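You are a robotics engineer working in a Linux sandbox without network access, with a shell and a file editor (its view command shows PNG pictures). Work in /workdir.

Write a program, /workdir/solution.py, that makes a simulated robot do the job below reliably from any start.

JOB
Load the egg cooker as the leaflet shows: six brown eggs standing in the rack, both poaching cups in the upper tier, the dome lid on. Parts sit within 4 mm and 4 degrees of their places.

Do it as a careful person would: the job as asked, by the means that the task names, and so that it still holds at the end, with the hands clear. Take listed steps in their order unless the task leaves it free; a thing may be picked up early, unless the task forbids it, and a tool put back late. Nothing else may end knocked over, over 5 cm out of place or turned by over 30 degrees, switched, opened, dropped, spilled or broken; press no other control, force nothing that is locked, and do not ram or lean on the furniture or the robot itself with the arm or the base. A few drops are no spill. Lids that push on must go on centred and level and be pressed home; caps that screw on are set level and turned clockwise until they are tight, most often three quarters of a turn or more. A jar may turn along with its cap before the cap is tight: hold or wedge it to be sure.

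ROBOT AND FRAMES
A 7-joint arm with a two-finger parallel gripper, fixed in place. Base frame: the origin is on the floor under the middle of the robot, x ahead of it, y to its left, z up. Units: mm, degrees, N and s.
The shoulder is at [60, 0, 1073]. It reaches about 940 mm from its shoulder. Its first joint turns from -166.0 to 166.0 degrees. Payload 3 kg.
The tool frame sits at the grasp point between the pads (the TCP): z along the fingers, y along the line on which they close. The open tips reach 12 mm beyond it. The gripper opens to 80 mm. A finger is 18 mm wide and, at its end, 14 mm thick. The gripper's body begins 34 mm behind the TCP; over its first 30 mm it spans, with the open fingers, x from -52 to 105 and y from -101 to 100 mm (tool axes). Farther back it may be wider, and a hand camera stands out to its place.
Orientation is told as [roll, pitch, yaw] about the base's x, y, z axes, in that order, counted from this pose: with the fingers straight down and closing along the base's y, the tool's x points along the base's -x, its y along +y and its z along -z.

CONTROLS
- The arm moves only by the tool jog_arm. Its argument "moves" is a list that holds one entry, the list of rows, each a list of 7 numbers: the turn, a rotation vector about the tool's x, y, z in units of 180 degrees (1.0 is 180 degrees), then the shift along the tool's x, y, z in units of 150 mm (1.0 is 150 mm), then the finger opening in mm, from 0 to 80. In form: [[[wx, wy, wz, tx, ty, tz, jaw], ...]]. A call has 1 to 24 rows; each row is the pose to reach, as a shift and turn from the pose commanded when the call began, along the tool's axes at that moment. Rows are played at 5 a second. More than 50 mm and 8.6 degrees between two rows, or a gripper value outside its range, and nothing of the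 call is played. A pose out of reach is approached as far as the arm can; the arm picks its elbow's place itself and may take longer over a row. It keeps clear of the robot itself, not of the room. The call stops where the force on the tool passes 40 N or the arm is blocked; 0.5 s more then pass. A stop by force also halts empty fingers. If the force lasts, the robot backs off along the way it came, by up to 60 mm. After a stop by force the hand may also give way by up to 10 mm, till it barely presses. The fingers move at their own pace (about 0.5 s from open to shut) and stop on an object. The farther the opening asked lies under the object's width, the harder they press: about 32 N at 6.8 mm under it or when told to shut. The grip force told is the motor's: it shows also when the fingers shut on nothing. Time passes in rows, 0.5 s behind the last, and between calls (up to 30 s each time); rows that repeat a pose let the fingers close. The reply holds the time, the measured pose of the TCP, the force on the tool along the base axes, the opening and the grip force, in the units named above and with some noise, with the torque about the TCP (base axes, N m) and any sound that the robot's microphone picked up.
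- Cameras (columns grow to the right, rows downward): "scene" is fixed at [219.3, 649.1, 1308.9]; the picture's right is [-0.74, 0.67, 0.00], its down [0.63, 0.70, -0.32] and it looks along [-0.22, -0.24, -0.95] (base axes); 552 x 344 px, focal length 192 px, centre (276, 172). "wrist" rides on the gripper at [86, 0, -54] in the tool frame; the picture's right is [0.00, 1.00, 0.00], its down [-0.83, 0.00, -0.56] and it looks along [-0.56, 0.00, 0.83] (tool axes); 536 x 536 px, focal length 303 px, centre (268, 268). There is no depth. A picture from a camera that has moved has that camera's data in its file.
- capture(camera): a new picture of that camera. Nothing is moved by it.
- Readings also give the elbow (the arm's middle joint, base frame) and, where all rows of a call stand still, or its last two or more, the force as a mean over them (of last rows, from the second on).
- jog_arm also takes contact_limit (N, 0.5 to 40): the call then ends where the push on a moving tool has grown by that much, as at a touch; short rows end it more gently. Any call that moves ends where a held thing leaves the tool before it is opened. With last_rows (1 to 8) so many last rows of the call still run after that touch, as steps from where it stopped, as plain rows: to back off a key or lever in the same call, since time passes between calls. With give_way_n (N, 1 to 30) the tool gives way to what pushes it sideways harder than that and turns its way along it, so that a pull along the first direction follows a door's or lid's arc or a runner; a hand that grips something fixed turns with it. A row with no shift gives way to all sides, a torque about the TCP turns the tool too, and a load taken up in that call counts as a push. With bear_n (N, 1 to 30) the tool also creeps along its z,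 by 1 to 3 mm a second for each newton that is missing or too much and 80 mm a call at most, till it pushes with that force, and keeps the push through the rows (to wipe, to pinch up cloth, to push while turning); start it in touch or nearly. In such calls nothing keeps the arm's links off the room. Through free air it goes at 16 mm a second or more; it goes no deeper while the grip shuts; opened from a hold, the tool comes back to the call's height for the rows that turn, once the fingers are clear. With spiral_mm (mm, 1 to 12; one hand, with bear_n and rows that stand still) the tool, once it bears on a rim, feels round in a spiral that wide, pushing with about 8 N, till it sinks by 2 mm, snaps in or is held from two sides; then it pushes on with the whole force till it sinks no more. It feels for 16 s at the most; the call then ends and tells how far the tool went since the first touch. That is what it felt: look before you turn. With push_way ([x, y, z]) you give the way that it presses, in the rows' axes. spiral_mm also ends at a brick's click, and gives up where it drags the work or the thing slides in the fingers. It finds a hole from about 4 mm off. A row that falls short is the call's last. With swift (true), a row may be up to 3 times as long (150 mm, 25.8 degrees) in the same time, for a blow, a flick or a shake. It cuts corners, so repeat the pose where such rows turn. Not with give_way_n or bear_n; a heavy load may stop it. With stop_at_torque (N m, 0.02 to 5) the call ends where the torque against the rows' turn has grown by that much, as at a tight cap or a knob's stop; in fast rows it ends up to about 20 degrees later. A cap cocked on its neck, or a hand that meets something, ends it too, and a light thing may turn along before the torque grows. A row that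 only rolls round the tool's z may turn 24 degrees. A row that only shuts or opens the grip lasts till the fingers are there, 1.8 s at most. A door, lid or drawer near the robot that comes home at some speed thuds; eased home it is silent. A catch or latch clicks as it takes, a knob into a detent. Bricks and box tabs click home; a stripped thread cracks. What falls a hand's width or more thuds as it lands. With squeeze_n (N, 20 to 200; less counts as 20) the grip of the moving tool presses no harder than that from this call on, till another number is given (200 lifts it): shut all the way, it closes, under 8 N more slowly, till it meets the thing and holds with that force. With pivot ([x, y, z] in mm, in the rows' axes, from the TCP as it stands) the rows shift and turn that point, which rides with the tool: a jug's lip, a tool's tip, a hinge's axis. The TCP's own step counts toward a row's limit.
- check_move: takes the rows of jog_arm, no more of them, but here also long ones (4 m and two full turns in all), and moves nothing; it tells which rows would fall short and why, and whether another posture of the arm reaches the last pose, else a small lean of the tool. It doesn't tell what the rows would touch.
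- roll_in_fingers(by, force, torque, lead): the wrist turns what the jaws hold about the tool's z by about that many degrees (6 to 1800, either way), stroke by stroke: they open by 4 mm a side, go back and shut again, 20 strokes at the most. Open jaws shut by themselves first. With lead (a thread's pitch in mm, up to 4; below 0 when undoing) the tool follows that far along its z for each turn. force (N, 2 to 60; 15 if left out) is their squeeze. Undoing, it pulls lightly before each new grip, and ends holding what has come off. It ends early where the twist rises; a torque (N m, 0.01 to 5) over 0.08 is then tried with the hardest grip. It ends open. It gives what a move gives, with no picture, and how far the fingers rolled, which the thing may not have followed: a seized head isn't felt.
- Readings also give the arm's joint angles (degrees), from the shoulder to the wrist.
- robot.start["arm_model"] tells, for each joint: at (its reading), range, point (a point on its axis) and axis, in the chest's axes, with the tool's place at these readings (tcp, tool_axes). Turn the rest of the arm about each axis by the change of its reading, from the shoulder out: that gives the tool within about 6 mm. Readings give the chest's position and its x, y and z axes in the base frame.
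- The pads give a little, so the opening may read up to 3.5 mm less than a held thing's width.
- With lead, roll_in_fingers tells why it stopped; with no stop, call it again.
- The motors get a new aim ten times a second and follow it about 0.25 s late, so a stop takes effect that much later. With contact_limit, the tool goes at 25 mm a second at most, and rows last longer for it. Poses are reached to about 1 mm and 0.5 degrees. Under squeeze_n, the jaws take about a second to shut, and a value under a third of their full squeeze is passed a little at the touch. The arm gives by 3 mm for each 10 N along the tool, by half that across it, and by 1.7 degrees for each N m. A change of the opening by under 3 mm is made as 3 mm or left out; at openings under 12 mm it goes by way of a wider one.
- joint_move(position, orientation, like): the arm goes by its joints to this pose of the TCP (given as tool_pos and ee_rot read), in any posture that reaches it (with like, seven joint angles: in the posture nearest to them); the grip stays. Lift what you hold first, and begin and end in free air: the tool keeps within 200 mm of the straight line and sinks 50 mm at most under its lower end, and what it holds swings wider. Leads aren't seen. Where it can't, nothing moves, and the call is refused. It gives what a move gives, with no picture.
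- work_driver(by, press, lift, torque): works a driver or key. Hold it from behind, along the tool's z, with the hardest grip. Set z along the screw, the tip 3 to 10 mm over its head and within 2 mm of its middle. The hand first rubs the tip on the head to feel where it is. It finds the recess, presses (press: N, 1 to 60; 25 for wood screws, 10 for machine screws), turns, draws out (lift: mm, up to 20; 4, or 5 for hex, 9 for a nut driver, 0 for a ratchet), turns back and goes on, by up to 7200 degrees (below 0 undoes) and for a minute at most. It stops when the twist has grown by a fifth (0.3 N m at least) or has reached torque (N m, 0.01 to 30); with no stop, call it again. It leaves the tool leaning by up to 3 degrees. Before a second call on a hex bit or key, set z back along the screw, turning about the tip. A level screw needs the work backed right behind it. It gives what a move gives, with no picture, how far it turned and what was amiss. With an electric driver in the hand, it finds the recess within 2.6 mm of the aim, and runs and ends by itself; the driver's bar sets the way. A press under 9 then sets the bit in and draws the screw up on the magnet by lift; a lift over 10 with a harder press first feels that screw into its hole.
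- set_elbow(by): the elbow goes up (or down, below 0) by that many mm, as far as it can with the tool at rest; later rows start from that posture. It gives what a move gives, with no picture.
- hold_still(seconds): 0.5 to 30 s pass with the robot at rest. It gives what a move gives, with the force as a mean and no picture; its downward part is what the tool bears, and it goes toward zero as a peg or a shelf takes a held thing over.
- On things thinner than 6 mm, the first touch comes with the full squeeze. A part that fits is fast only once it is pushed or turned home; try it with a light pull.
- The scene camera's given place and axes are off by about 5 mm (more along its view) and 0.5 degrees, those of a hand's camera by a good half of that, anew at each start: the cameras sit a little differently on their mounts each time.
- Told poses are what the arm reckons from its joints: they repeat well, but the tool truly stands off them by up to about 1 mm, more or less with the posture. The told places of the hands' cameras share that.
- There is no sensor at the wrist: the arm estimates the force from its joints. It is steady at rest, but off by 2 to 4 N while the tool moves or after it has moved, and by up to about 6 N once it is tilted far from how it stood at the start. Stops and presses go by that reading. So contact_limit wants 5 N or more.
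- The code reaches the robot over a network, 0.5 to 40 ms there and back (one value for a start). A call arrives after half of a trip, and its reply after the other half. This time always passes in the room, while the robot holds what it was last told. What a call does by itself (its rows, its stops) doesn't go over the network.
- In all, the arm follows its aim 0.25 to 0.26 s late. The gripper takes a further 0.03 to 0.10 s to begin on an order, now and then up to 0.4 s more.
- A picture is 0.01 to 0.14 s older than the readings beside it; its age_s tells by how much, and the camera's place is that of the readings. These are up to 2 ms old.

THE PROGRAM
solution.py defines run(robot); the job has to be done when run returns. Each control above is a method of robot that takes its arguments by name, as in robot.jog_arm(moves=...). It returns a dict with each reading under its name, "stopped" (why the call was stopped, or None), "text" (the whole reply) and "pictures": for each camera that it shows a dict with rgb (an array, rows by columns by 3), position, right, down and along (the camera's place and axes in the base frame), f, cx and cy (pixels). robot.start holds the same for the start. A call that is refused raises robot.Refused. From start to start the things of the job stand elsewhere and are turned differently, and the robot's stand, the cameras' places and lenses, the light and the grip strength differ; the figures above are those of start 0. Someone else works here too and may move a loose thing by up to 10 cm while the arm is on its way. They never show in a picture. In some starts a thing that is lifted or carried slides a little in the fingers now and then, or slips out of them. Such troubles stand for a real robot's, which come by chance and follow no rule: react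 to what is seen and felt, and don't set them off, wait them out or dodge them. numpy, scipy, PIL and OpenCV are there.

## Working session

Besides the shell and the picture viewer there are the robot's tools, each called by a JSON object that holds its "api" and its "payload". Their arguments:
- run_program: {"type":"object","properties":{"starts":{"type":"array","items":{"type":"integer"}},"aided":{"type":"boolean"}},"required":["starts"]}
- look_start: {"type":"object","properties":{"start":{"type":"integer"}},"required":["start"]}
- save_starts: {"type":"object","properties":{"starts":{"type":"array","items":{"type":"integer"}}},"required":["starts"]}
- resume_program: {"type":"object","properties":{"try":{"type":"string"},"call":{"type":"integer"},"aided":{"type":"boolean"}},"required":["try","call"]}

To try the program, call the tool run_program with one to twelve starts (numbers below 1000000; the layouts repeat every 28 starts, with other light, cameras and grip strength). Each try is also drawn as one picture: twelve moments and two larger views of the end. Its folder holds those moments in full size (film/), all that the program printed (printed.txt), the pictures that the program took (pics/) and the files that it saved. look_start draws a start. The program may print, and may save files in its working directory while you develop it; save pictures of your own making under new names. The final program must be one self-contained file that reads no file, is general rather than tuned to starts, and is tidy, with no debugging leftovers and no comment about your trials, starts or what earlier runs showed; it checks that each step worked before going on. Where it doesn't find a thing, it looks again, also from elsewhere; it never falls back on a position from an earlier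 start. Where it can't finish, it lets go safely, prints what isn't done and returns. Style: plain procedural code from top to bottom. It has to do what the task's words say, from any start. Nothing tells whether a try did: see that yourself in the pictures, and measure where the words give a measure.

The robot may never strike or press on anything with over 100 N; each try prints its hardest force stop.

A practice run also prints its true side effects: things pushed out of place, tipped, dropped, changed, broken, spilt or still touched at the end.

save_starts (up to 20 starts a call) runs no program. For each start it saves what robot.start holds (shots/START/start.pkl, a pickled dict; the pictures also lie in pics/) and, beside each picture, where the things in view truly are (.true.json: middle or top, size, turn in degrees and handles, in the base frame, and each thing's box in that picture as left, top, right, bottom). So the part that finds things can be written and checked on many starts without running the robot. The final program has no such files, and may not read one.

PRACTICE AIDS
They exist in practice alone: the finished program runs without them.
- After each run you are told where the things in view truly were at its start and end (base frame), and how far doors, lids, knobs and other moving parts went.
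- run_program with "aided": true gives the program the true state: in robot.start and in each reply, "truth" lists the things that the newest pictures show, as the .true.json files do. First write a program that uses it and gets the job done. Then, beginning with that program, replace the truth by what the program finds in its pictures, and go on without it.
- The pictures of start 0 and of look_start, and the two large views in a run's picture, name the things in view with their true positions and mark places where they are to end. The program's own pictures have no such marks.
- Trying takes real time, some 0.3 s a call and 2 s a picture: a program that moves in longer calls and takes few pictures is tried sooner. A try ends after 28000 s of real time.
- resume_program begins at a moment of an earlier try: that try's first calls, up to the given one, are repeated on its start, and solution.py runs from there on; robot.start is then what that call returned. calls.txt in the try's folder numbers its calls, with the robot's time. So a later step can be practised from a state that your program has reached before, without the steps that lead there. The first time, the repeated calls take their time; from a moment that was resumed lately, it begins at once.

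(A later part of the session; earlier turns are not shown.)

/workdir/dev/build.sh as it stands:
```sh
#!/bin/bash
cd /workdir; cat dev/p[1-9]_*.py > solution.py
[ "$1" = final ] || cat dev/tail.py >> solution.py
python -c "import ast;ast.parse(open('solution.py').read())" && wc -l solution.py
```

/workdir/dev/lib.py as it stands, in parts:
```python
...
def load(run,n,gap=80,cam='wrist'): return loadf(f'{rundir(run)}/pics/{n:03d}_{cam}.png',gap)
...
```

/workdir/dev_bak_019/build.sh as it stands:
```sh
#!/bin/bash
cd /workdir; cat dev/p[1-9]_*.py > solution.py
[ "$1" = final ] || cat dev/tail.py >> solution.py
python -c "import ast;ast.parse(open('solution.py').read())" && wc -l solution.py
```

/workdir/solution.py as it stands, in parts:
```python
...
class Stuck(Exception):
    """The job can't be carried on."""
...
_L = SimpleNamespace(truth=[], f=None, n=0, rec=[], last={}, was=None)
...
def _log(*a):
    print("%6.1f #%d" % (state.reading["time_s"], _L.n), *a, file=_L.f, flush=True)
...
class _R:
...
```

```bash
cd /workdir; cp -r dev dev_bak_036; dev/build.sh final; grep -n "truth\|pickle\|open(\|_log\|print(" solution.py; md5sum solution.py; sed -n '1035,1185p' solution.py
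```

```text
1180 solution.py
1175:        print("The egg cooker is loaded.")
1177:        print(f"Stopped: {trouble}. Not done: {', '.join(to_do)}.")
3ad462998820ff5d56c98f4d7e138a09  solution.py
    if thing.kind == "tier":  # it may have come down on the eggs
        inspect("egg")
    return False


def put_back():
    """Set the held part down where it was taken."""
    travel(raised(state.taken_at, 40))
    lower(state.taken_at, 7, 6)
    let_go(opening_for(state.held))


# ---------------------------------------------------------------- setting things right

def slide_rack(grasp, goal):
    """Take the top of the rack's post in one pose of the hand and slide it to another."""
    state.jaw = 22
    travel(raised(grasp, 50))
    if lower(grasp, 0, 8) <= 3:
        set_fingers(0, squeeze_n=GRIPS["rack"].squeeze)
        follow(line(state.aim, goal, 1.5) + [goal, goal])
    let_go(22)


def pull_rack_nearer():
    """A rack that is too far out to be lifted may still be reached with the fingers' tips."""
    rack = the("rack")
    angle = azimuth(rack.pose[0]) + 6  # turned a little, which lifts the wrist's bulge
    outward, axes = heading(angle), hand_axes(angle, 44, 180)
    still_there("rack", look_from((rack.pose[0] + 100 * UP, axes)))
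    point = rack.pose[0] + 48 * UP - 11 * outward
    slide_rack((point, axes), (point + UP - 25 * outward, axes))
    rack.pose = rack.pose[0] - 25 * outward, rack.pose[1]


def centre_rack():
    """Slide the loaded rack back to its place."""
    rack, (point, axes) = the("rack"), seat("rack", 0)
    options = [(rack.pose[0] + 42 * UP, hand_axes(angle, 0, 180)) for angle in range(0, 360, 10)]
    grasp = options[best_tool(options, rack, 22)]
    spin = yawed(wrapped(yaw_of(axes) - yaw_of(rack.pose[1]), REPEAT["rack"]))
    slide_rack(grasp, (at_height(point, grasp[0][2] + 1), spin @ grasp[1]))


def upturned(cup, slot, hold):
    """A cup looks much the same either way up, so the shut fingers feel for its hollow."""
    set_fingers(0)
    left = lower(grasp_pose(cup, slot, hold), 0, 8)
    rise(50)
    set_fingers(opening_for(cup))
    return left > 12


# ---------------------------------------------------------------- the job

def install(kind, slot):
    """Bring a part of this kind to its seat, and see that it sits there."""
    thing, puts, fell = next((t for t in seated(kind) if t.slot == slot), None), 0, False
    for _ in range(12):
        if thing is None:
            if not loose(kind):
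                survey([kind])
            if not loose(kind):
                raise Stuck(f"no {kind} was found")
            thing = min(loose(kind), key=lambda t: apart(t.pose[0], the("base").pose[0]))
        try:
            hold = study(thing, slot)
        except OutOfReach:
            if kind != "rack":
                raise
            pull_rack_nearer()
            continue
        if hold is None:
            thing = hunt(thing, slot)
            continue
        if kind == "cup" and fell and upturned(thing, slot, hold):
            raise Stuck("a cup that fell lies upside down or can't be got at")
        if thing.slot is not None and max(misfit(thing)) < min(2.1 + 0.2 * puts, 3.4):
            return
        opening = opening_for(thing)
        try:
            take(thing, slot, hold)
            puts, fell = puts + put(thing, slot), False
        except Slipped:
            thing.pose = at_height(state.aim[0], thing.pose[0][2]), UPRIGHT
            let_go(opening)
            thing, fell = hunt(thing, slot), True
    raise Stuck(f"the {kind} could not be seated")


def inspect(kind):
    """Measure the seated parts of a kind from all round, and set right those that are off."""
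    for limit in (2.6, 2.6, 2.6, 3.2, 4, 4):
        state.jaw = 80
        over = at_height(the("base").pose[0], seat(kind, 0)[0][2] + 65)
        shots = [look_from((over, hand_axes(azimuth(over), 0, spin)))
                 for spin in range(-100, 200, 59)]
        off = []
        for thing in [the(SEATS[kind][0])] + seated(kind):
            thing.pose, _ = fit(thing, shots, (3, 3, 2, 4, 4, 3), 8)
            if thing.kind == kind and max(misfit(thing)) > limit:
                off.append(thing.slot)
        if kind == "egg" and max(misfit(the("rack"))) > limit - 0.6:
            centre_rack()
        elif not off:
            return
        for slot in off:
            install(kind, slot)
    raise Stuck(f"the {kind}s don't sit as they should")


def give_up():
    """Let go of the held part where it was taken or, failing that, on what is under the hand."""
    opening = GRIPS[state.held.kind].wide
    try:
        put_back()
    except Slipped:
        let_go(opening)
    except Stuck:
        state.held = None
        lower((at_height(state.aim[0], state.table + 15), state.aim[1]), 0, 6)
        let_go(opening)


def run(robot):
    state.robot, state.reading, state.jaw = robot, robot.start, 80
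    state.aim, state.mount, state.things, state.held = tool_pose(), np.zeros(6), [], None
    state.shoulder = np.add(robot.start["chest position"], robot.start["arm_model"]["point"][1])
    to_do = list(COUNT)
    try:
        calibrate(find_base())
        survey(to_do)
        if not read_lamp():
            find_cooker_again()
        for kind, count in COUNT.items():
            for slot in range(0, 360, 360 // count):
                install(kind, slot)
            if count > 1:
                inspect(kind)
            to_do.remove(kind)
        print("The egg cooker is loaded.")
    except (Stuck, robot.Refused) as trouble:
        print(f"Stopped: {trouble}. Not done: {', '.join(to_do)}.")
        if state.held:
            give_up()
    rise(80)
```

{"api": "run_program", "payload": {"starts": [100,101,102,103,104,105,106,107,108,109,110,111]}}

```text
start 100: the program ran to its end; ended at 786 s after 411 calls; force stops 0; side effects: none; picture: runs/037_start100/film.png
truly, at the start (base frame, mm): egg cooker base middle [361.0, 577.0, 770.0], turned -50.0 degrees; egg rack middle [275.0, 839.0, 773.0], turned -30.0 degrees; brown egg middle [81.0, 716.0, 783.0], turned -43.0 degrees; brown egg middle [127.0, 675.0, 783.0], turned -43.0 degrees; brown egg middle [173.0, 633.0, 783.0], turned -43.0 degrees; brown egg middle [122.0, 762.0, 783.0], turned -43.0 degrees; brown egg middle [168.0, 721.0, 783.0], turned -43.0 degrees; brown egg middle [214.0, 679.0, 783.0], turned -43.0 degrees; upper tier middle [503.0, 369.0, 801.0], turned -24.0 degrees; poaching cup middle [601.0, 239.0, 762.0], turned -44.0 degrees; poaching cup middle [670.0, 311.0, 762.0], turned -44.0 degrees; dome lid middle [648.0, 518.0, 789.0], turned -44.0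 degrees; black cutting board middle [616.0, 406.0, 744.0], turned -44.0 degrees
truly, at the end (base frame, mm): egg cooker base middle [361.0, 577.0, 770.0], turned -50.0 degrees; egg rack middle [363.0, 578.0, 809.0], turned -50.0 degrees; upper tier middle [362.0, 577.0, 845.0], turned -50.0 degrees; poaching cup middle [390.0, 544.0, 860.0], turned 14.0 degrees; poaching cup middle [333.0, 611.0, 860.0], turned 4.0 degrees; dome lid middle [361.0, 577.0, 903.0], turned -22.0 degrees; pink egg holder middle [148.0, 699.0, 756.0], turned -41.0 degrees; grey cutting board middle [215.0, 772.0, 744.0], turned -42.0 degrees; black cutting board middle [616.0, 406.0, 744.0], turned -44.0 degrees
The egg cooker is loaded.

start 101: the program ran to its end; ended at 820 s after 429 calls; force stops 0; side effects: none; picture: runs/037_start101/film.png
truly, at the start (base frame, mm): egg cooker base middle [404.0, 631.0, 770.0], turned -50.0 degrees; egg rack middle [268.0, 844.0, 773.0], turned -32.0 degrees; brown egg middle [71.0, 727.0, 783.0], turned -44.0 degrees; brown egg middle [116.0, 684.0, 783.0], turned -44.0 degrees; brown egg middle [161.0, 642.0, 783.0], turned -44.0 degrees; brown egg middle [113.0, 772.0, 783.0], turned -44.0 degrees; brown egg middle [158.0, 729.0, 783.0], turned -44.0 degrees; brown egg middle [203.0, 687.0, 783.0], turned -44.0 degrees; upper tier middle [491.0, 368.0, 801.0], turned -24.0 degrees; poaching cup middle [587.0, 238.0, 762.0], turned -44.0 degrees; poaching cup middle [657.0, 309.0, 762.0], turned -44.0 degrees; dome lid middle [636.0, 516.0, 789.0], turned -44.0 degrees; pink egg holder middle [137.0, 707.0, 756.0], turned -44.0 degrees
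truly, at the end (base frame, mm): egg cooker base middle [404.0, 631.0, 770.0], turned -50.0 degrees; egg rack middle [404.0, 632.0, 809.0], turned -51.0 degrees; upper tier middle [404.0, 631.0, 845.0], turned -50.0 degrees; poaching cup middle [432.0, 598.0, 860.0], turned 16.0 degrees; poaching cup middle [376.0, 665.0, 860.0], turned 7.0 degrees; dome lid middle [404.0, 631.0, 903.0], turned -23.0 degrees; grey cutting board middle [206.0, 779.0, 744.0], turned -44.0 degrees; egg cooker leaflet middle [696.0, 797.0, 873.0], turned -40.0 degrees; pink egg holder middle [137.0, 709.0, 756.0], turned -43.0 degrees; black cutting board middle [604.0, 404.0, 744.0], turned -44.0 degrees
The egg cooker is loaded.

start 102: the program ran to its end; ended at 807 s after 418 calls; force stops 0; side effects: none; picture: runs/037_start102/film.png
truly, at the start (base frame, mm): egg cooker base middle [385.0, 599.0, 770.0], turned -44.0 degrees; egg rack middle [275.0, 848.0, 773.0], turned -33.0 degrees; brown egg middle [74.0, 738.0, 783.0], turned -46.0 degrees; brown egg middle [117.0, 694.0, 783.0], turned -46.0 degrees; brown egg middle [161.0, 649.0, 783.0], turned -46.0 degrees; brown egg middle [118.0, 781.0, 783.0], turned -46.0 degrees; brown egg middle [162.0, 737.0, 783.0], turned -46.0 degrees; brown egg middle [205.0, 693.0, 783.0], turned -46.0 degrees; upper tier middle [497.0, 389.0, 801.0], turned -30.0 degrees; poaching cup middle [580.0, 250.0, 762.0], turned -50.0 degrees; poaching cup middle [657.0, 314.0, 762.0], turned -50.0 degrees; dome lid middle [656.0, 522.0, 789.0], turned -50.0 degrees; pink egg holder middle [140.0, 715.0, 756.0], turned -45.0 degrees
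truly, at the end (base frame, mm): egg cooker base middle [385.0, 599.0, 770.0], turned -44.0 degrees; egg rack middle [386.0, 600.0, 809.0], turned -44.0 degrees; upper tier middle [385.0, 599.0, 845.0], turned -44.0 degrees; poaching cup middle [416.0, 569.0, 860.0], turned 13.0 degrees; poaching cup middle [353.0, 629.0, 860.0], turned 11.0 degrees; dome lid middle [385.0, 599.0, 903.0], turned -28.0 degrees; grey cutting board middle [211.0, 785.0, 744.0], turned -45.0 degrees; pink egg holder middle [139.0, 714.0, 756.0], turned -45.0 degrees; black cutting board middle [613.0, 414.0, 744.0], turned -50.0 degrees; egg cooker leaflet middle [658.0, 869.0, 873.0], turned -46.0 degrees
The egg cooker is loaded.

start 103: the program ran to its end; ended at 843 s after 434 calls; force stops 0; side effects: none; picture: runs/037_start103/film.png
truly, at the start (base frame, mm): egg cooker base middle [362.0, 586.0, 770.0], turned -37.0 degrees; egg rack middle [276.0, 850.0, 773.0], turned -32.0 degrees; brown egg middle [78.0, 735.0, 783.0], turned -45.0 degrees; brown egg middle [123.0, 692.0, 783.0], turned -45.0 degrees; brown egg middle [167.0, 649.0, 783.0], turned -45.0 degrees; brown egg middle [121.0, 779.0, 783.0], turned -45.0 degrees; brown egg middle [166.0, 736.0, 783.0], turned -45.0 degrees; brown egg middle [210.0, 693.0, 783.0], turned -45.0 degrees; upper tier middle [499.0, 376.0, 801.0], turned -27.0 degrees; poaching cup middle [588.0, 241.0, 762.0], turned -47.0 degrees; poaching cup middle [662.0, 309.0, 762.0], turned -47.0 degrees; dome lid middle [652.0, 517.0, 789.0], turned -47.0 degrees; black cutting board middle [613.0, 407.0, 744.0], turned -47.0 degrees
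truly, at the end (base frame, mm): egg cooker base middle [362.0, 586.0, 770.0], turned -37.0 degrees; egg rack middle [363.0, 587.0, 809.0], turned -37.0 degrees; upper tier middle [363.0, 587.0, 845.0], turned -37.0 degrees; poaching cup middle [398.0, 560.0, 860.0], turned 23.0 degrees; poaching cup middle [327.0, 614.0, 860.0], turned 23.0 degrees; dome lid middle [363.0, 587.0, 903.0], turned -24.0 degrees; pink egg holder middle [145.0, 714.0, 756.0], turned -44.0 degrees; grey cutting board middle [214.0, 785.0, 744.0], turned -44.0 degrees; black cutting board middle [613.0, 407.0, 744.0], turned -47.0 degrees
The egg cooker is loaded.

start 104: the program ran to its end; ended at 805 s after 421 calls; force stops 0; side effects: none; picture: runs/037_start104/film.png
truly, at the start (base frame, mm): egg cooker base middle [408.0, 620.0, 770.0], turned -44.0 degrees; egg rack middle [277.0, 846.0, 773.0], turned -36.0 degrees; brown egg middle [71.0, 745.0, 783.0], turned -49.0 degrees; brown egg middle [113.0, 699.0, 783.0], turned -49.0 degrees; brown egg middle [154.0, 652.0, 783.0], turned -49.0 degrees; brown egg middle [117.0, 786.0, 783.0], turned -49.0 degrees; brown egg middle [159.0, 740.0, 783.0], turned -49.0 degrees; brown egg middle [200.0, 694.0, 783.0], turned -49.0 degrees; upper tier middle [495.0, 365.0, 801.0], turned -21.0 degrees; poaching cup middle [599.0, 241.0, 762.0], turned -41.0 degrees; poaching cup middle [664.0, 316.0, 762.0], turned -41.0 degrees; dome lid middle [632.0, 521.0, 789.0], turned -41.0 degrees; pink egg holder middle [136.0, 719.0, 756.0], turned -48.0 degrees
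truly, at the end (base frame, mm): egg cooker base middle [408.0, 620.0, 770.0], turned -44.0 degrees; egg rack middle [408.0, 622.0, 809.0], turned -45.0 degrees; upper tier middle [409.0, 620.0, 845.0], turned -44.0 degrees; poaching cup middle [440.0, 589.0, 860.0], turned 23.0 degrees; poaching cup middle [377.0, 651.0, 860.0], turned 19.0 degrees; dome lid middle [409.0, 620.0, 903.0], turned -19.0 degrees; grey cutting board middle [210.0, 786.0, 744.0], turned -48.0 degrees; egg cooker leaflet middle [613.0, 897.0, 873.0], turned -44.0 degrees; pink egg holder middle [136.0, 719.0, 756.0], turned -48.0 degrees; black cutting board middle [605.0, 408.0, 744.0], turned -41.0 degrees
The egg cooker is loaded.

start 105: the program ran to its end; ended at 785 s after 411 calls; force stops 0; side effects: none; picture: runs/037_start105/film.png
truly, at the start (base frame, mm): egg cooker base middle [386.0, 599.0, 770.0], turned -47.0 degrees; egg rack middle [280.0, 852.0, 773.0], turned -34.0 degrees; brown egg middle [77.0, 745.0, 783.0], turned -47.0 degrees; brown egg middle [120.0, 700.0, 783.0], turned -47.0 degrees; brown egg middle [163.0, 655.0, 783.0], turned -47.0 degrees; brown egg middle [122.0, 787.0, 783.0], turned -47.0 degrees; brown egg middle [165.0, 743.0, 783.0], turned -47.0 degrees; brown egg middle [208.0, 698.0, 783.0], turned -47.0 degrees; upper tier middle [506.0, 363.0, 801.0], turned -27.0 degrees; poaching cup middle [596.0, 228.0, 762.0], turned -47.0 degrees; poaching cup middle [670.0, 297.0, 762.0], turned -47.0 degrees; dome lid middle [658.0, 504.0, 789.0], turned -47.0 degrees; pink egg holder middle [143.0, 721.0, 756.0], turned -46.0 degrees; grey cutting board middle [215.0, 790.0, 744.0], turned -46.0 degrees
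truly, at the end (base frame, mm): egg cooker base middle [386.0, 599.0, 770.0], turned -47.0 degrees; egg rack middle [386.0, 600.0, 809.0], turned -47.0 degrees; upper tier middle [386.0, 599.0, 845.0], turned -46.0 degrees; poaching cup middle [415.0, 567.0, 860.0], turned 14.0 degrees; poaching cup middle [355.0, 631.0, 860.0], turned 14.0 degrees; dome lid middle [386.0, 599.0, 903.0], turned -25.0 degrees; grey cutting board middle [215.0, 790.0, 744.0], turned -46.0 degrees; pink egg holder middle [142.0, 722.0, 756.0], turned -46.0 degrees
The egg cooker is loaded.

start 106: the program ran to its end; ended at 839 s after 436 calls; force stops 0; side effects: none; picture: runs/037_start106/film.png
truly, at the start (base frame, mm): egg cooker base middle [388.0, 604.0, 770.0], turned -53.0 degrees; egg rack middle [281.0, 858.0, 773.0], turned -37.0 degrees; brown egg middle [72.0, 762.0, 783.0], turned -50.0 degrees; brown egg middle [113.0, 715.0, 783.0], turned -50.0 degrees; brown egg middle [153.0, 668.0, 783.0], turned -50.0 degrees; brown egg middle [119.0, 802.0, 783.0], turned -50.0 degrees; brown egg middle [160.0, 755.0, 783.0], turned -50.0 degrees; brown egg middle [200.0, 708.0, 783.0], turned -50.0 degrees; upper tier middle [516.0, 366.0, 801.0], turned -25.0 degrees; poaching cup middle [612.0, 236.0, 762.0], turned -45.0 degrees; poaching cup middle [683.0, 307.0, 762.0], turned -45.0 degrees; dome lid middle [663.0, 514.0, 789.0], turned -45.0 degrees; pink egg holder middle [136.0, 735.0, 756.0], turned -49.0 degrees; grey cutting board middle [212.0, 799.0, 744.0], turned -49.0 degrees
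truly, at the end (base frame, mm): egg cooker base middle [407.0, 550.0, 770.0], turned -53.0 degrees; egg rack middle [407.0, 551.0, 809.0], turned -54.0 degrees; upper tier middle [407.0, 551.0, 845.0], turned -54.0 degrees; poaching cup middle [434.0, 515.0, 860.0], turned 7.0 degrees; poaching cup middle [381.0, 587.0, 860.0], turned 9.0 degrees; dome lid middle [407.0, 550.0, 903.0], turned -26.0 degrees; black cutting board middle [629.0, 402.0, 744.0], turned -45.0 degrees
The egg cooker is loaded.

start 107: the program ran to its end; ended at 22 s after 11 calls; force stops 0; side effects: none; picture: runs/037_start107/film.png
truly, at the start (base frame, mm): egg cooker base middle [362.0, 572.0, 770.0], turned -49.0 degrees; egg rack middle [273.0, 852.0, 773.0], turned -29.0 degrees; brown egg middle [81.0, 728.0, 783.0], turned -42.0 degrees; brown egg middle [127.0, 687.0, 783.0], turned -42.0 degrees; brown egg middle [174.0, 646.0, 783.0], turned -42.0 degrees; brown egg middle [122.0, 774.0, 783.0], turned -42.0 degrees; brown egg middle [168.0, 733.0, 783.0], turned -42.0 degrees; brown egg middle [215.0, 692.0, 783.0], turned -42.0 degrees; upper tier middle [503.0, 386.0, 801.0], turned -24.0 degrees; poaching cup middle [601.0, 257.0, 762.0], turned -44.0 degrees; poaching cup middle [670.0, 329.0, 762.0], turned -44.0 degrees; dome lid middle [647.0, 535.0, 789.0], turned -44.0 degrees
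truly, at the end (base frame, mm): egg cooker base middle [362.0, 572.0, 770.0], turned -49.0 degrees; egg rack middle [273.0, 852.0, 773.0], turned -29.0 degrees; brown egg middle [81.0, 728.0, 783.0], turned -42.0 degrees; brown egg middle [127.0, 687.0, 783.0], turned -42.0 degrees; brown egg middle [174.0, 646.0, 783.0], turned -42.0 degrees; brown egg middle [122.0, 774.0, 783.0], turned -42.0 degrees; brown egg middle [168.0, 733.0, 783.0], turned -42.0 degrees; brown egg middle [215.0, 692.0, 783.0], turned -42.0 degrees; upper tier middle [503.0, 386.0, 801.0], turned -24.0 degrees; poaching cup middle [601.0, 257.0, 762.0], turned -44.0 degrees; poaching cup middle [670.0, 329.0, 762.0], turned -44.0 degrees; dome lid middle [647.0, 535.0, 789.0], turned -44.0 degrees
Stopped: the hand can't get to where it should be. Not done: rack, egg, tier, cup, lid.

start 108: the program ran to its end; ended at 877 s after 453 calls; force stops 0; side effects: none; picture: runs/037_start108/film.png
truly, at the start (base frame, mm): egg cooker base middle [376.0, 583.0, 770.0], turned -48.0 degrees; egg rack middle [279.0, 857.0, 773.0], turned -28.0 degrees; brown egg middle [89.0, 729.0, 783.0], turned -41.0 degrees; brown egg middle [137.0, 689.0, 783.0], turned -41.0 degrees; brown egg middle [184.0, 649.0, 783.0], turned -41.0 degrees; brown egg middle [129.0, 776.0, 783.0], turned -41.0 degrees; brown egg middle [177.0, 736.0, 783.0], turned -41.0 degrees; brown egg middle [224.0, 696.0, 783.0], turned -41.0 degrees; upper tier middle [500.0, 373.0, 801.0], turned -27.0 degrees; poaching cup middle [591.0, 239.0, 762.0], turned -47.0 degrees; poaching cup middle [664.0, 307.0, 762.0], turned -47.0 degrees; dome lid middle [652.0, 515.0, 789.0], turned -47.0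 degrees
truly, at the end (base frame, mm): egg cooker base middle [376.0, 583.0, 770.0], turned -48.0 degrees; egg rack middle [376.0, 584.0, 809.0], turned -49.0 degrees; brown egg middle [427.0, 594.0, 807.0], turned -35.0 degrees; upper tier middle [376.0, 584.0, 845.0], turned -48.0 degrees; poaching cup middle [405.0, 551.0, 860.0], turned 9.0 degrees; poaching cup middle [347.0, 617.0, 860.0], turned 13.0 degrees; dome lid middle [376.0, 583.0, 903.0], turned -26.0 degrees; pink egg holder middle [155.0, 713.0, 756.0], turned -40.0 degrees; grey cutting board middle [221.0, 789.0, 744.0], turned -40.0 degrees; black cutting board middle [614.0, 404.0, 744.0], turned -47.0 degrees
The egg cooker is loaded.

start 109: the program ran to its end; ended at 963 s after 506 calls; force stops 0; side effects: none; picture: runs/037_start109/film.png
truly, at the start (base frame, mm): egg cooker base middle [360.0, 590.0, 770.0], turned -48.0 degrees; egg rack middle [272.0, 847.0, 773.0], turned -32.0 degrees; brown egg middle [75.0, 730.0, 783.0], turned -44.0 degrees; brown egg middle [120.0, 687.0, 783.0], turned -44.0 degrees; brown egg middle [165.0, 645.0, 783.0], turned -44.0 degrees; brown egg middle [118.0, 775.0, 783.0], turned -44.0 degrees; brown egg middle [162.0, 732.0, 783.0], turned -44.0 degrees; brown egg middle [207.0, 689.0, 783.0], turned -44.0 degrees; upper tier middle [514.0, 369.0, 801.0], turned -24.0 degrees; poaching cup middle [611.0, 239.0, 762.0], turned -44.0 degrees; poaching cup middle [681.0, 311.0, 762.0], turned -44.0 degrees; dome lid middle [660.0, 518.0, 789.0], turned -44.0 degrees; pink egg holder middle [141.0, 710.0, 756.0], turned -44.0 degrees; grey cutting board middle [210.0, 782.0, 744.0], turned -44.0 degrees
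truly, at the end (base frame, mm): egg cooker base middle [360.0, 591.0, 770.0], turned -48.0 degrees; egg rack middle [361.0, 592.0, 809.0], turned -49.0 degrees; upper tier middle [361.0, 592.0, 845.0], turned -48.0 degrees; poaching cup middle [390.0, 559.0, 860.0], turned 16.0 degrees; poaching cup middle [331.0, 625.0, 860.0], turned 16.0 degrees; dome lid middle [360.0, 591.0, 903.0], turned -20.0 degrees; pink egg holder middle [141.0, 710.0, 756.0], turned -44.0 degrees; grey cutting board middle [210.0, 782.0, 744.0], turned -44.0 degrees
The egg cooker is loaded.

start 110: the program ran to its end; ended at 791 s after 411 calls; force stops 0; side effects: none; picture: runs/037_start110/film.png
truly, at the start (base frame, mm): egg cooker base middle [389.0, 598.0, 770.0], turned -51.0 degrees; egg rack middle [271.0, 853.0, 773.0], turned -28.0 degrees; brown egg middle [81.0, 724.0, 783.0], turned -41.0 degrees; brown egg middle [129.0, 684.0, 783.0], turned -41.0 degrees; brown egg middle [177.0, 645.0, 783.0], turned -41.0 degrees; brown egg middle [121.0, 772.0, 783.0], turned -41.0 degrees; brown egg middle [169.0, 732.0, 783.0], turned -41.0 degrees; brown egg middle [216.0, 692.0, 783.0], turned -41.0 degrees; upper tier middle [507.0, 373.0, 801.0], turned -23.0 degrees; poaching cup middle [606.0, 245.0, 762.0], turned -43.0 degrees; poaching cup middle [675.0, 318.0, 762.0], turned -43.0 degrees; dome lid middle [650.0, 525.0, 789.0], turned -43.0 degrees
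truly, at the end (base frame, mm): egg cooker base middle [389.0, 598.0, 770.0], turned -51.0 degrees; egg rack middle [389.0, 599.0, 809.0], turned -51.0 degrees; brown egg middle [408.0, 648.0, 807.0], turned -77.0 degrees; upper tier middle [389.0, 599.0, 845.0], turned -52.0 degrees; poaching cup middle [416.0, 564.0, 860.0], turned 13.0 degrees; poaching cup middle [361.0, 634.0, 860.0], turned 13.0 degrees; dome lid middle [389.0, 599.0, 903.0], turned -23.0 degrees; pink egg holder middle [148.0, 708.0, 756.0], turned -40.0 degrees; grey cutting board middle [213.0, 784.0, 744.0], turned -40.0 degrees; black cutting board middle [619.0, 412.0, 744.0], turned -43.0 degrees; egg cooker leaflet middle [652.0, 867.0, 873.0], turned -47.0 degrees
The egg cooker is loaded.

start 111: the program ran to its end; ended at 757 s after 401 calls; force stops 0; side effects: none; picture: runs/037_start111/film.png
truly, at the start (base frame, mm): egg cooker base middle [385.0, 612.0, 770.0], turned -45.0 degrees; egg rack middle [280.0, 847.0, 773.0], turned -30.0 degrees; brown egg middle [86.0, 725.0, 783.0], turned -42.0 degrees; brown egg middle [133.0, 683.0, 783.0], turned -43.0 degrees; brown egg middle [179.0, 642.0, 783.0], turned -43.0 degrees; brown egg middle [128.0, 771.0, 783.0], turned -43.0 degrees; brown egg middle [174.0, 729.0, 783.0], turned -43.0 degrees; brown egg middle [220.0, 688.0, 783.0], turned -42.0 degrees; upper tier middle [475.0, 389.0, 801.0], turned -28.0 degrees; poaching cup middle [564.0, 253.0, 762.0], turned -48.0 degrees; poaching cup middle [638.0, 321.0, 762.0], turned -48.0 degrees; dome lid middle [629.0, 528.0, 789.0], turned -48.0 degrees; pink egg holder middle [153.0, 706.0, 756.0], turned -42.0 degrees; black cutting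 board middle [590.0, 418.0, 744.0], turned -48.0 degrees; grey cutting board middle [220.0, 780.0, 744.0], turned -42.0 degrees
truly, at the end (base frame, mm): egg cooker base middle [385.0, 612.0, 770.0], turned -45.0 degrees; egg rack middle [386.0, 613.0, 809.0], turned -45.0 degrees; upper tier middle [386.0, 612.0, 845.0], turned -45.0 degrees; poaching cup middle [417.0, 581.0, 860.0], turned 15.0 degrees; poaching cup middle [354.0, 643.0, 860.0], turned 12.0 degrees; dome lid middle [386.0, 612.0, 903.0], turned -25.0 degrees; grey cutting board middle [220.0, 780.0, 744.0], turned -42.0 degrees; pink egg holder middle [153.0, 707.0, 756.0], turned -41.0 degrees; black cutting board middle [590.0, 418.0, 744.0], turned -48.0 degrees; egg cooker leaflet middle [589.0, 925.0, 873.0], turned -42.0 degrees
The egg cooker is loaded.
```

```bash
cd /workdir; cat runs/037_start107/calls.txt; ls runs/037_start107 runs/037_start107/pics; for f in runs/037_start107/pics/*.json; do echo $f; cat $f | cut -c1-400; echo; done
```

```text
1 5.3 s jog_arm
2 9.8 s jog_arm
3 11.0 s jog_arm
4 11.0 s capture
5 13.9 s jog_arm
6 15.4 s jog_arm
7 16.2 s jog_arm
8 17.7 s jog_arm
9 18.4 s jog_arm
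10 20.0 s jog_arm
11 22.1 s jog_arm
runs/037_start107:
calls.txt
film
film.png
pics
printed.txt
solution.py

runs/037_start107/pics:
000_scene.json
000_scene.png
000_wrist.json
000_wrist.png
006_wrist.json
006_wrist.png
runs/037_start107/pics/000_scene.json
{"position": [51.5, 649.0, 1469.1], "right": [-0.5618, -0.8273, 0.0], "down": [-0.7092, 0.4816, -0.5148], "along": [0.4259, -0.2892, -0.8573], "f": 232.8, "cx": 276.0, "cy": 172.0, "age_s": 0.085}

runs/037_start107/pics/000_wrist.json
{"position": [270.7, 122.6, 1130.3], "right": [0.0, 1.0, 0.0002], "down": [0.8262, -0.0002, 0.5633], "along": [0.5633, 0.0001, -0.8262], "f": 302.7, "cx": 268.0, "cy": 268.0, "age_s": 0.066}

runs/037_start107/pics/006_wrist.json
{"position": [367.6, 573.5, 1130.7], "right": [0.8806, -0.4738, -0.0042], "down": [-0.4738, -0.8806, 0.0065], "along": [-0.0067, -0.0037, -1.0], "f": 302.7, "cx": 268.0, "cy": 268.0, "age_s": 0.08}
```

View /workdir/runs/037_start107/film.png

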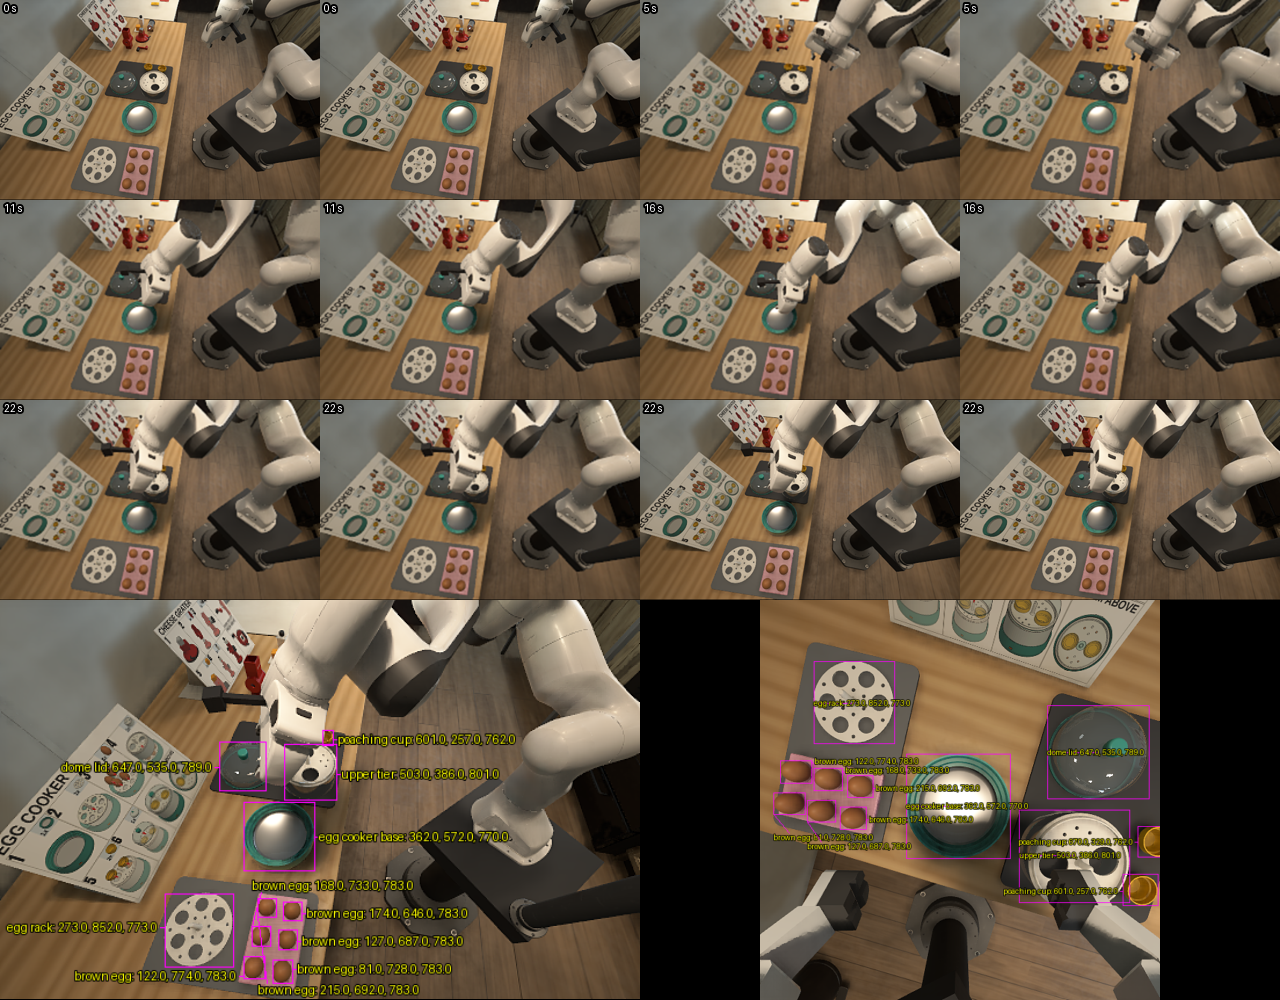

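{"api": "save_starts", "payload": {"starts": [107]}}

```text
shots/107: start.pkl, pics/000_scene.true.json, pics/000_wrist.true.json
```

```bash
cd /workdir; python - <<'E'
import pickle,glob,numpy as np
for f in sorted(glob.glob('shots/*/start.pkl'),key=lambda f:int(f.split('/')[1])):
    d=pickle.load(open(f,'rb')); print(f.split('/')[1], np.round(d['tool_pos']), np.round(d['ee_rot']), np.round(d['joint angles']), np.round(d['elbow']))
print(d['arm_model'])
E
for d in runs/037_* runs/036_* runs/033_start79; do echo -n "$d "; cut -c1-40 $d/pics/000_wrist.json; echo; done | grep .
dev/build.sh; cat >> solution.py <<'E'

_j1 = _R.jog_arm
def _j2(s, **k):
    r = _j1(s, **k); _log("JOG", len(k["moves"][0]), r["tool_pos"], r["ee_rot"], r["joint angles"], r["elbow"], r["stopped"], "|", r["text"][:300].replace("\n", " ") if _L.n < 3 else ""); return r
_R.jog_arm = _j2
def install(kind, slot): raise Stuck("enough")
E
```

```text
0 [  83.  479. 1051.] [0. 0. 0.] [ 65. -11.  22. 133.   5.  57.  84.] [  39.   27. 1398.]
1 [  75.  414. 1021.] [-0.  0.  0.] [ 70. -20.  18. 147.   8.  53.  82.] [  24.  -25. 1397.]
2 [ 411.  380. 1023.] [ 0.  0. -0.] [ 47.  -2.   1. 128.   0.  54.  47.] [ 108.   53. 1392.]
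3 [  71.  386. 1037.] [0. 0. 0.] [ 72. -27.  16. 150.   9.  56.  82.] [  17.  -63. 1391.]
4 [ 396.  328. 1071.] [0. 0. 0.] [ 44. -13.   0. 133.   0.  60.  44.] [  66.    6. 1399.]
5 [  59.  422. 1054.] [0. 0. 0.] [ 65. -22.  24. 143.  10.  58.  82.] [   8.  -33. 1394.]
6 [ -19.  479. 1054.] [0. 0. 0.] [ 56. -13.  42. 132.  10.  58.  92.] [   9.   23. 1395.]
7 [ 270.  428. 1012.] [ 0.  0. -0.] [ 64.  -8.   0. 137.   0.  51.  64.] [  77.   35. 1397.]
8 [  72.  410. 1089.] [ 0.  0. -0.] [ 69. -26.  18. 141.   9.  64.  81.] [  11.  -55. 1391.]
9 [ 397.  278. 1057.] [0. 0. 0.] [ 38. -18.   2. 140.   1.  58.  39.] [  43.  -10. 1399.]
10 [ 198.  407. 1068.] [-0.  0.  0.] [ 70. -20.   1. 140.   0.  60.  71.] [  48.  -29. 1398.]
11 [  43.  497. 1039.] [0. 0. 0.] [ 54.  -8.  37. 131.   6.  55.  87.] [  32.   46. 1395.]
12 [ -20.  408. 1029.] [0. 0. 0.] [ 63. -25.  37. 146.  18.  56.  87.] [ -18.  -42. 1387.]
13 [ 406.  265. 1007.] [0. 0. 0.] [ 37. -14.   1. 145.   0.  50.  37.] [  61.    2. 1400.]
14 [ 58. 390. 999.] [0. 0. 0.] [ 68. -24.  23. 153.  12.  50.  81.] [   9.  -41. 1393.]
15 [ -75.  386. 1001.] [-0.  0. -0.] [ 98. -19.  12. 150.   5.  49. 105.] [  47.  -28. 1398.]
16 [ 136.  454. 1074.] [0. 0. 0.] [ 78. -15.   3. 135.   1.  60.  80.] [ 5.6e+01 -1.0e+00  1.4e+03]
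17 [ 467.  132. 1002.] [0. 0. 0.] [ 17. -15.   1. 146.   0.  49.  18.] [  56.   -0. 1400.]
18 [-38. 400. 996.] [0. 0. 0.] [ 65. -22.  39. 149.  18.  50.  90.] [ -14.  -33. 1389.]
19 [ 439.  304. 1040.] [0. 0. 0.] [ 39.  -8.   0. 133.   0.  55.  39.] [  87.   22. 1398.]
20 [ 397.  286. 1015.] [-0.  0.  0.] [ 40. -14.   0. 143.   0.  51.  40.] [  63.    3. 1400.]
21 [ 459.  298. 1064.] [0. 0. 0.] [ 37.  -8.   0. 129.   0.  59.  37.] [  90.   23. 1397.]
22 [ 499.  233. 1093.] [ 0.  0. -0.] [ 27. -10.   1. 126.   0.  64.  28.] [  85.   14. 1398.]
23 [ 236.  400. 1103.] [0. 0. 0.] [ 66. -21.   1. 136.   0.  65.  66.] [  45.  -31. 1398.]
24 [ -52.  410. 1073.] [0. 0. 0.] [ 73. -25.  30. 140.  14.  62.  94.] [   2.  -52. 1390.]
25 [   9.  488. 1091.] [0. 0. 0.] [ 49. -15.  44. 127.  12.  64.  87.] [1.000e+00 2.000e+01 1.394e+03]
26 [ 244.  380. 1031.] [0. 0. 0.] [ 63. -19.   1. 145.   0.  54.  64.] [  48.  -20. 1399.]
27 [  33.  386. 1094.] [ 0.  0. -0.] [ 65. -33.  26. 144.  15.  67.  81.] [ -20.  -84. 1378.]
107 [ 356.  122. 1076.] [0. 0. 0.] [ 58. -50. -32. 155. -25.  72.  45.] [  -7. -188. 1331.]
{'at': [58.08, -49.64, -31.45, 154.95, -24.74, 71.82, 44.63], 'range': [[-164.0, 164.0], [-99.0, 99.0], [-164.0, 164.0], [6.0, 174.0], [-164.0, 164.0], [-33.0, 179.0], [-209.0, 119.0]], 'point': [[60.0, 0.0, 0.0], [60.0, 0.0, 0.0], [-67.3, -204.4, 204.6], [-6.7, -188.4, 258.3], [293.8, 59.8, 209.9], [293.8, 59.8, 209.9], [356.5, 121.7, 102.9]], 'axis': [[0.0, 0.0, 1.0], [-0.8488, 0.5287, 0.0], [-0.4028, -0.6468, 0.6476], [-0.5455, 0.7378, 0.3976], [0.6761, 0.6677, -0.3115], [-0.7027, 0.7115, -0.0002], [0.0005, 0.0002, -1.0]], 'slides': [False, False, False, False, False, False, False], 'tcp': [356.6, 121.7, 2.9], 'tool_axes': [[-1.0, -0.0002, -0.0005], [-0.0002, 1.0, 0.0002], [0.0005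, 0.0002, -1.0]]}
runs/037_start100 {"position": [307.6, 285.8, 1094.8], "ri
runs/037_start101 {"position": [-178.6, 445.9, 1059.8], "r
runs/037_start102 {"position": [-31.5, 410.0, 1096.7], "ri
runs/037_start103 {"position": [328.0, 377.4, 1066.2], "ri
runs/037_start104 {"position": [1.1, 413.1, 1129.7], "righ
runs/037_start105 {"position": [-40.8, 556.6, 1091.4], "ri
runs/037_start106 {"position": [-58.5, 545.6, 1058.6], "ri
runs/037_start107 {"position": [270.7, 122.6, 1130.3], "ri
runs/037_start108 {"position": [307.0, 119.1, 1087.9], "ri
runs/037_start109 {"position": [-49.5, 535.8, 1129.0], "ri
runs/037_start110 {"position": [299.9, 168.6, 1152.5], "ri
runs/037_start111 {"position": [185.1, 453.6, 1086.3], "ri
runs/036_start80 {"position": [296.2, 259.3, 1055.2], "ri
runs/036_start81 {"position": [311.8, 214.4, 1058.9], "ri
runs/036_start82 {"position": [-169.0, 402.2, 1065.2], "r
runs/036_start83 {"position": [231.1, 460.4, 1144.9], "ri
runs/036_start84 {"position": [405.2, 175.0, 1107.9], "ri
runs/036_start85 {"position": [1.8, 508.5, 1107.2], "righ
runs/036_start86 {"position": [146.2, 344.6, 1107.4], "ri
runs/036_start87 {"position": [165.8, 479.4, 1079.0], "ri
runs/036_start88 {"position": [305.7, 133.3, 1092.5], "ri
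runs/036_start89 {"position": [-1.1, 526.8, 1063.5], "rig
runs/036_start90 {"position": [-112.5, 465.7, 1150.7], "r
runs/036_start91 {"position": [151.5, 423.6, 1132.9], "ri
runs/033_start79 {"position": [309.0, 282.7, 1108.1], "ri
1255 solution.py
```

{"api": "run_program", "payload": {"starts": [107], "aided": true}}

```text
start 107: the program ran to its end; ended at 22 s after 11 calls; force stops 0; side effects: none; picture: runs/039_start107/film.png
truly, at the start (base frame, mm): egg cooker base middle [362.0, 572.0, 770.0], turned -49.0 degrees; egg rack middle [273.0, 852.0, 773.0], turned -29.0 degrees; brown egg middle [81.0, 728.0, 783.0], turned -42.0 degrees; brown egg middle [127.0, 687.0, 783.0], turned -42.0 degrees; brown egg middle [174.0, 646.0, 783.0], turned -42.0 degrees; brown egg middle [122.0, 774.0, 783.0], turned -42.0 degrees; brown egg middle [168.0, 733.0, 783.0], turned -42.0 degrees; brown egg middle [215.0, 692.0, 783.0], turned -42.0 degrees; upper tier middle [503.0, 386.0, 801.0], turned -24.0 degrees; poaching cup middle [601.0, 257.0, 762.0], turned -44.0 degrees; poaching cup middle [670.0, 329.0, 762.0], turned -44.0 degrees; dome lid middle [647.0, 535.0, 789.0], turned -44.0 degrees
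truly, at the end (base frame, mm): egg cooker base middle [362.0, 572.0, 770.0], turned -49.0 degrees; egg rack middle [273.0, 852.0, 773.0], turned -29.0 degrees; brown egg middle [81.0, 728.0, 783.0], turned -42.0 degrees; brown egg middle [127.0, 687.0, 783.0], turned -42.0 degrees; brown egg middle [174.0, 646.0, 783.0], turned -42.0 degrees; brown egg middle [122.0, 774.0, 783.0], turned -42.0 degrees; brown egg middle [168.0, 733.0, 783.0], turned -42.0 degrees; brown egg middle [215.0, 692.0, 783.0], turned -42.0 degrees; upper tier middle [503.0, 386.0, 801.0], turned -24.0 degrees; poaching cup middle [601.0, 257.0, 762.0], turned -44.0 degrees; poaching cup middle [670.0, 329.0, 762.0], turned -44.0 degrees; dome lid middle [647.0, 535.0, 789.0], turned -44.0 degrees
Stopped: the hand can't get to where it should be. Not done: rack, egg, tier, cup, lid.
```

```bash
cd /workdir; cut -c1-330 runs/038_start107/log.txt | head -30
```

```text
cut: runs/038_start107/log.txt: No such file or directory
```

```bash
cd /workdir; cut -c1-520 runs/039_start107/log.txt | head -30; grep -h "lower" runs/036_*/log.txt | sed -e 's/.*spin/spin/' | awk 'NR%23==0' | head -50
```

```text
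   0.0 #0 JOG 20 [352.2, 323.7, 1056.8] [-14.0, -9.1, 119.2] [101.7, -42.4, -53.7, 149.7, -42.2, 48.0, -40.4] [161.0, -159.9, 1339.2] None | time_s: 5.2 tool_pos: [352.2, 323.7, 1056.8] ee_rot: [-14.0, -9.1, 119.2] wrist_force: [0.8, -0.4, 0.1] torque: [-0.01, 0.12, 0.14] finger_gap: 80.0 grip_force: 0.1 joint angles: [101.7, -42.4, -53.7, 149.7, -42.2, 48.0, -40.4] elbow: [161.0, -159.9, 1339.2] joints allow a turn about the tool's z of
   5.2 #0 JOG 20 [347.2, 526.3, 1038.9] [-3.8, 32.8, -125.2] [154.5, -35.0, -91.6, 128.9, -70.4, 31.1, -127.0] [260.8, -4.0, 1330.1] None | time_s: 9.8 tool_pos: [347.2, 526.3, 1038.9] ee_rot: [-3.8, 32.8, -125.2] wrist_force: [-0.5, 0.0, -0.3] torque: [-0.15, -0.02, 0.1] finger_gap: 80.0 grip_force: 0.1 joint angles: [154.5, -35.0, -91.6, 128.9, -70.4, 31.1, -127.0] elbow: [260.8, -4.0, 1330.1] joints allow a turn about the tool's z of
   9.8 #0 JOG 3 [347.0, 536.3, 1037.4] [0.1, 34.0, -118.2] [157.3, -35.3, -93.7, 127.6, -72.7, 30.7, -130.8] [264.1, 4.0, 1328.1] None | time_s: 10.9 tool_pos: [347.0, 536.3, 1037.4] ee_rot: [0.1, 34.0, -118.2] wrist_force: [-0.4, -0.8, -1.4] mean force: [-0.21, -0.68, -1.27] torque: [0.03, -0.13, 0.17] finger_gap: 80.0 grip_force: 0.0 joint angles: [157.3, -35.3, -93.7, 127.6, -72.7, 30.7, -130.8] elbow: [264.1, 4.0, 1328.1] joints 
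  10.9 #1 JOG 7 [353.7, 552.2, 964.1] [0.3, 32.3, -117.9] [163.7, -76.7, -90.1, 124.2, -104.8, 61.2, -126.6] [378.0, -6.9, 1145.9] None | time_s: 13.8 tool_pos: [353.7, 552.2, 964.1] ee_rot: [0.3, 32.3, -117.9] wrist_force: [0.1, 0.6, -1.4] torque: [-0.11, 0.08, 0.12] finger_gap: 80.0 grip_force: 0.1 joint angles: [163.7, -76.7, -90.1, 124.2, -104.8, 61.2, -126.6] elbow: [378.0, -6.9, 1145.9] out of reach, approached as far as the arm
  13.8 #1 JOG 5 [353.9, 552.2, 1003.8] [0.3, 32.3, -117.8] [163.1, -75.4, -85.6, 123.6, -100.3, 63.7, -128.5] [375.0, -10.1, 1159.0] None | time_s: 15.4 tool_pos: [353.9, 552.2, 1003.8] ee_rot: [0.3, 32.3, -117.8] wrist_force: [1.4, -1.5, -1.5] torque: [0.19, 0.27, 0.2] finger_gap: 80.0 grip_force: 0.1 joint angles: [163.1, -75.4, -85.6, 123.6, -100.3, 63.7, -128.5] elbow: [375.0, -10.1, 1159.0] joints allow a turn about the tool's z of
  15.4 #1 JOG 6 [356.0, 554.2, 986.8] [-0.4, 31.9, -118.2] [163.6, -68.5, -90.5, 122.9, -97.3, 56.0, -127.2] [365.8, -4.0, 1188.1] None | time_s: 16.1 tool_pos: [356.0, 554.2, 986.8] ee_rot: [-0.4, 31.9, -118.2] wrist_force: [1.1, -1.4, -1.0] torque: [0.08, 0.19, 0.27] finger_gap: 80.0 grip_force: 0.0 joint angles: [163.6, -68.5, -90.5, 122.9, -97.3, 56.0, -127.2] elbow: [365.8, -4.0, 1188.1] out of reach, approached as far as the arm
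  16.1 #1 JOG 5 [355.9, 554.5, 1026.2] [-0.4, 31.9, -118.2] [162.6, -66.5, -86.3, 122.1, -92.2, 58.0, -129.5] [359.2, -7.1, 1203.9] None | time_s: 17.7 tool_pos: [355.9, 554.5, 1026.2] ee_rot: [-0.4, 31.9, -118.2] wrist_force: [-0.3, -0.4, -1.6] torque: [0.06, 0.0, 0.17] finger_gap: 80.0 grip_force: 0.1 joint angles: [162.6, -66.5, -86.3, 122.1, -92.2, 58.0, -129.5] elbow: [359.2, -7.1, 1203.9] joints allow a turn about the tool's z of
  17.7 #1 JOG 6 [358.1, 557.0, 1003.1] [-0.4, 32.0, -118.7] [163.7, -68.3, -88.8, 122.0, -95.7, 57.5, -127.8] [364.0, -3.0, 1192.1] None | time_s: 18.4 tool_pos: [358.1, 557.0, 1003.1] ee_rot: [-0.4, 32.0, -118.7] wrist_force: [0.8, -2.0, -2.0] torque: [0.16, 0.06, 0.34] finger_gap: 80.0 grip_force: 0.1 joint angles: [163.7, -68.3, -88.8, 122.0, -95.7, 57.5, -127.8] elbow: [364.0, -3.0, 1192.1] out of reach, approached as far as the ar
  18.4 #1 JOG 4 [358.5, 556.8, 1043.3] [-0.3, 31.9, -118.7] [162.8, -66.2, -84.6, 120.9, -90.7, 59.6, -130.1] [358.0, -6.1, 1206.8] None | time_s: 19.7 tool_pos: [358.5, 556.8, 1043.3] ee_rot: [-0.3, 31.9, -118.7] wrist_force: [1.4, -1.4, -1.7] torque: [0.09, 0.1, 0.12] finger_gap: 80.0 grip_force: 0.1 joint angles: [162.8, -66.2, -84.6, 120.9, -90.7, 59.6, -130.1] elbow: [358.0, -6.1, 1206.8] joints allow a turn about the tool's z of:
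  19.7 #1 JOG 8 [358.2, 557.2, 1123.3] [-0.4, 31.9, -118.7] [162.7, -64.5, -76.3, 116.5, -83.2, 66.2, -134.4] [347.8, -6.1, 1227.0] None | time_s: 21.9 tool_pos: [358.2, 557.2, 1123.3] ee_rot: [-0.4, 31.9, -118.7] wrist_force: [1.4, 0.7, 0.5] torque: [-0.2, 0.21, 0.13] finger_gap: 80.0 grip_force: 0.1 joint angles: [162.7, -64.5, -76.3, 116.5, -83.2, 66.2, -134.4] elbow: [347.8, -6.1, 1227.0] joints allow a turn about the tool's z of: 
  21.9 #1 end cpu 2
spin 46 wrist [512. 203. 977.] j5 -5 elbow [ 293.   90. 1284.]
spin 71 wrist [ 345.  484. 1083.] j5 -18 elbow [ 229.  172. 1293.]
spin 43 wrist [596. 278. 976.] j5 1 elbow [ 319.  138. 1216.]
spin 83 wrist [ 292.  541. 1019.] j5 -20 elbow [ 181.  245. 1252.]
spin 85 wrist [ 355.  491. 1024.] j5 5 elbow [ 189.  230. 1266.]
spin 36 wrist [ 308.  455. 1016.] j5 24 elbow [ 114.  243. 1284.]
spin 46 wrist [ 75. 647. 998.] j5 14 elbow [  38.  305. 1187.]
spin 43 wrist [ 97. 662. 995.] j5 -9 elbow [ 102.  309. 1169.]
spin 8 wrist [ 375.  502. 1019.] j5 37 elbow [ 114.  286. 1222.]
spin 46 wrist [ 81. 669. 996.] j5 15 elbow [  42.  314. 1161.]
spin 9 wrist [ 343.  473. 1019.] j5 14 elbow [ 157.  239. 1273.]
spin 178 wrist [365. 236. 963.] j5 -8 elbow [ 219.  149. 1316.]
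```

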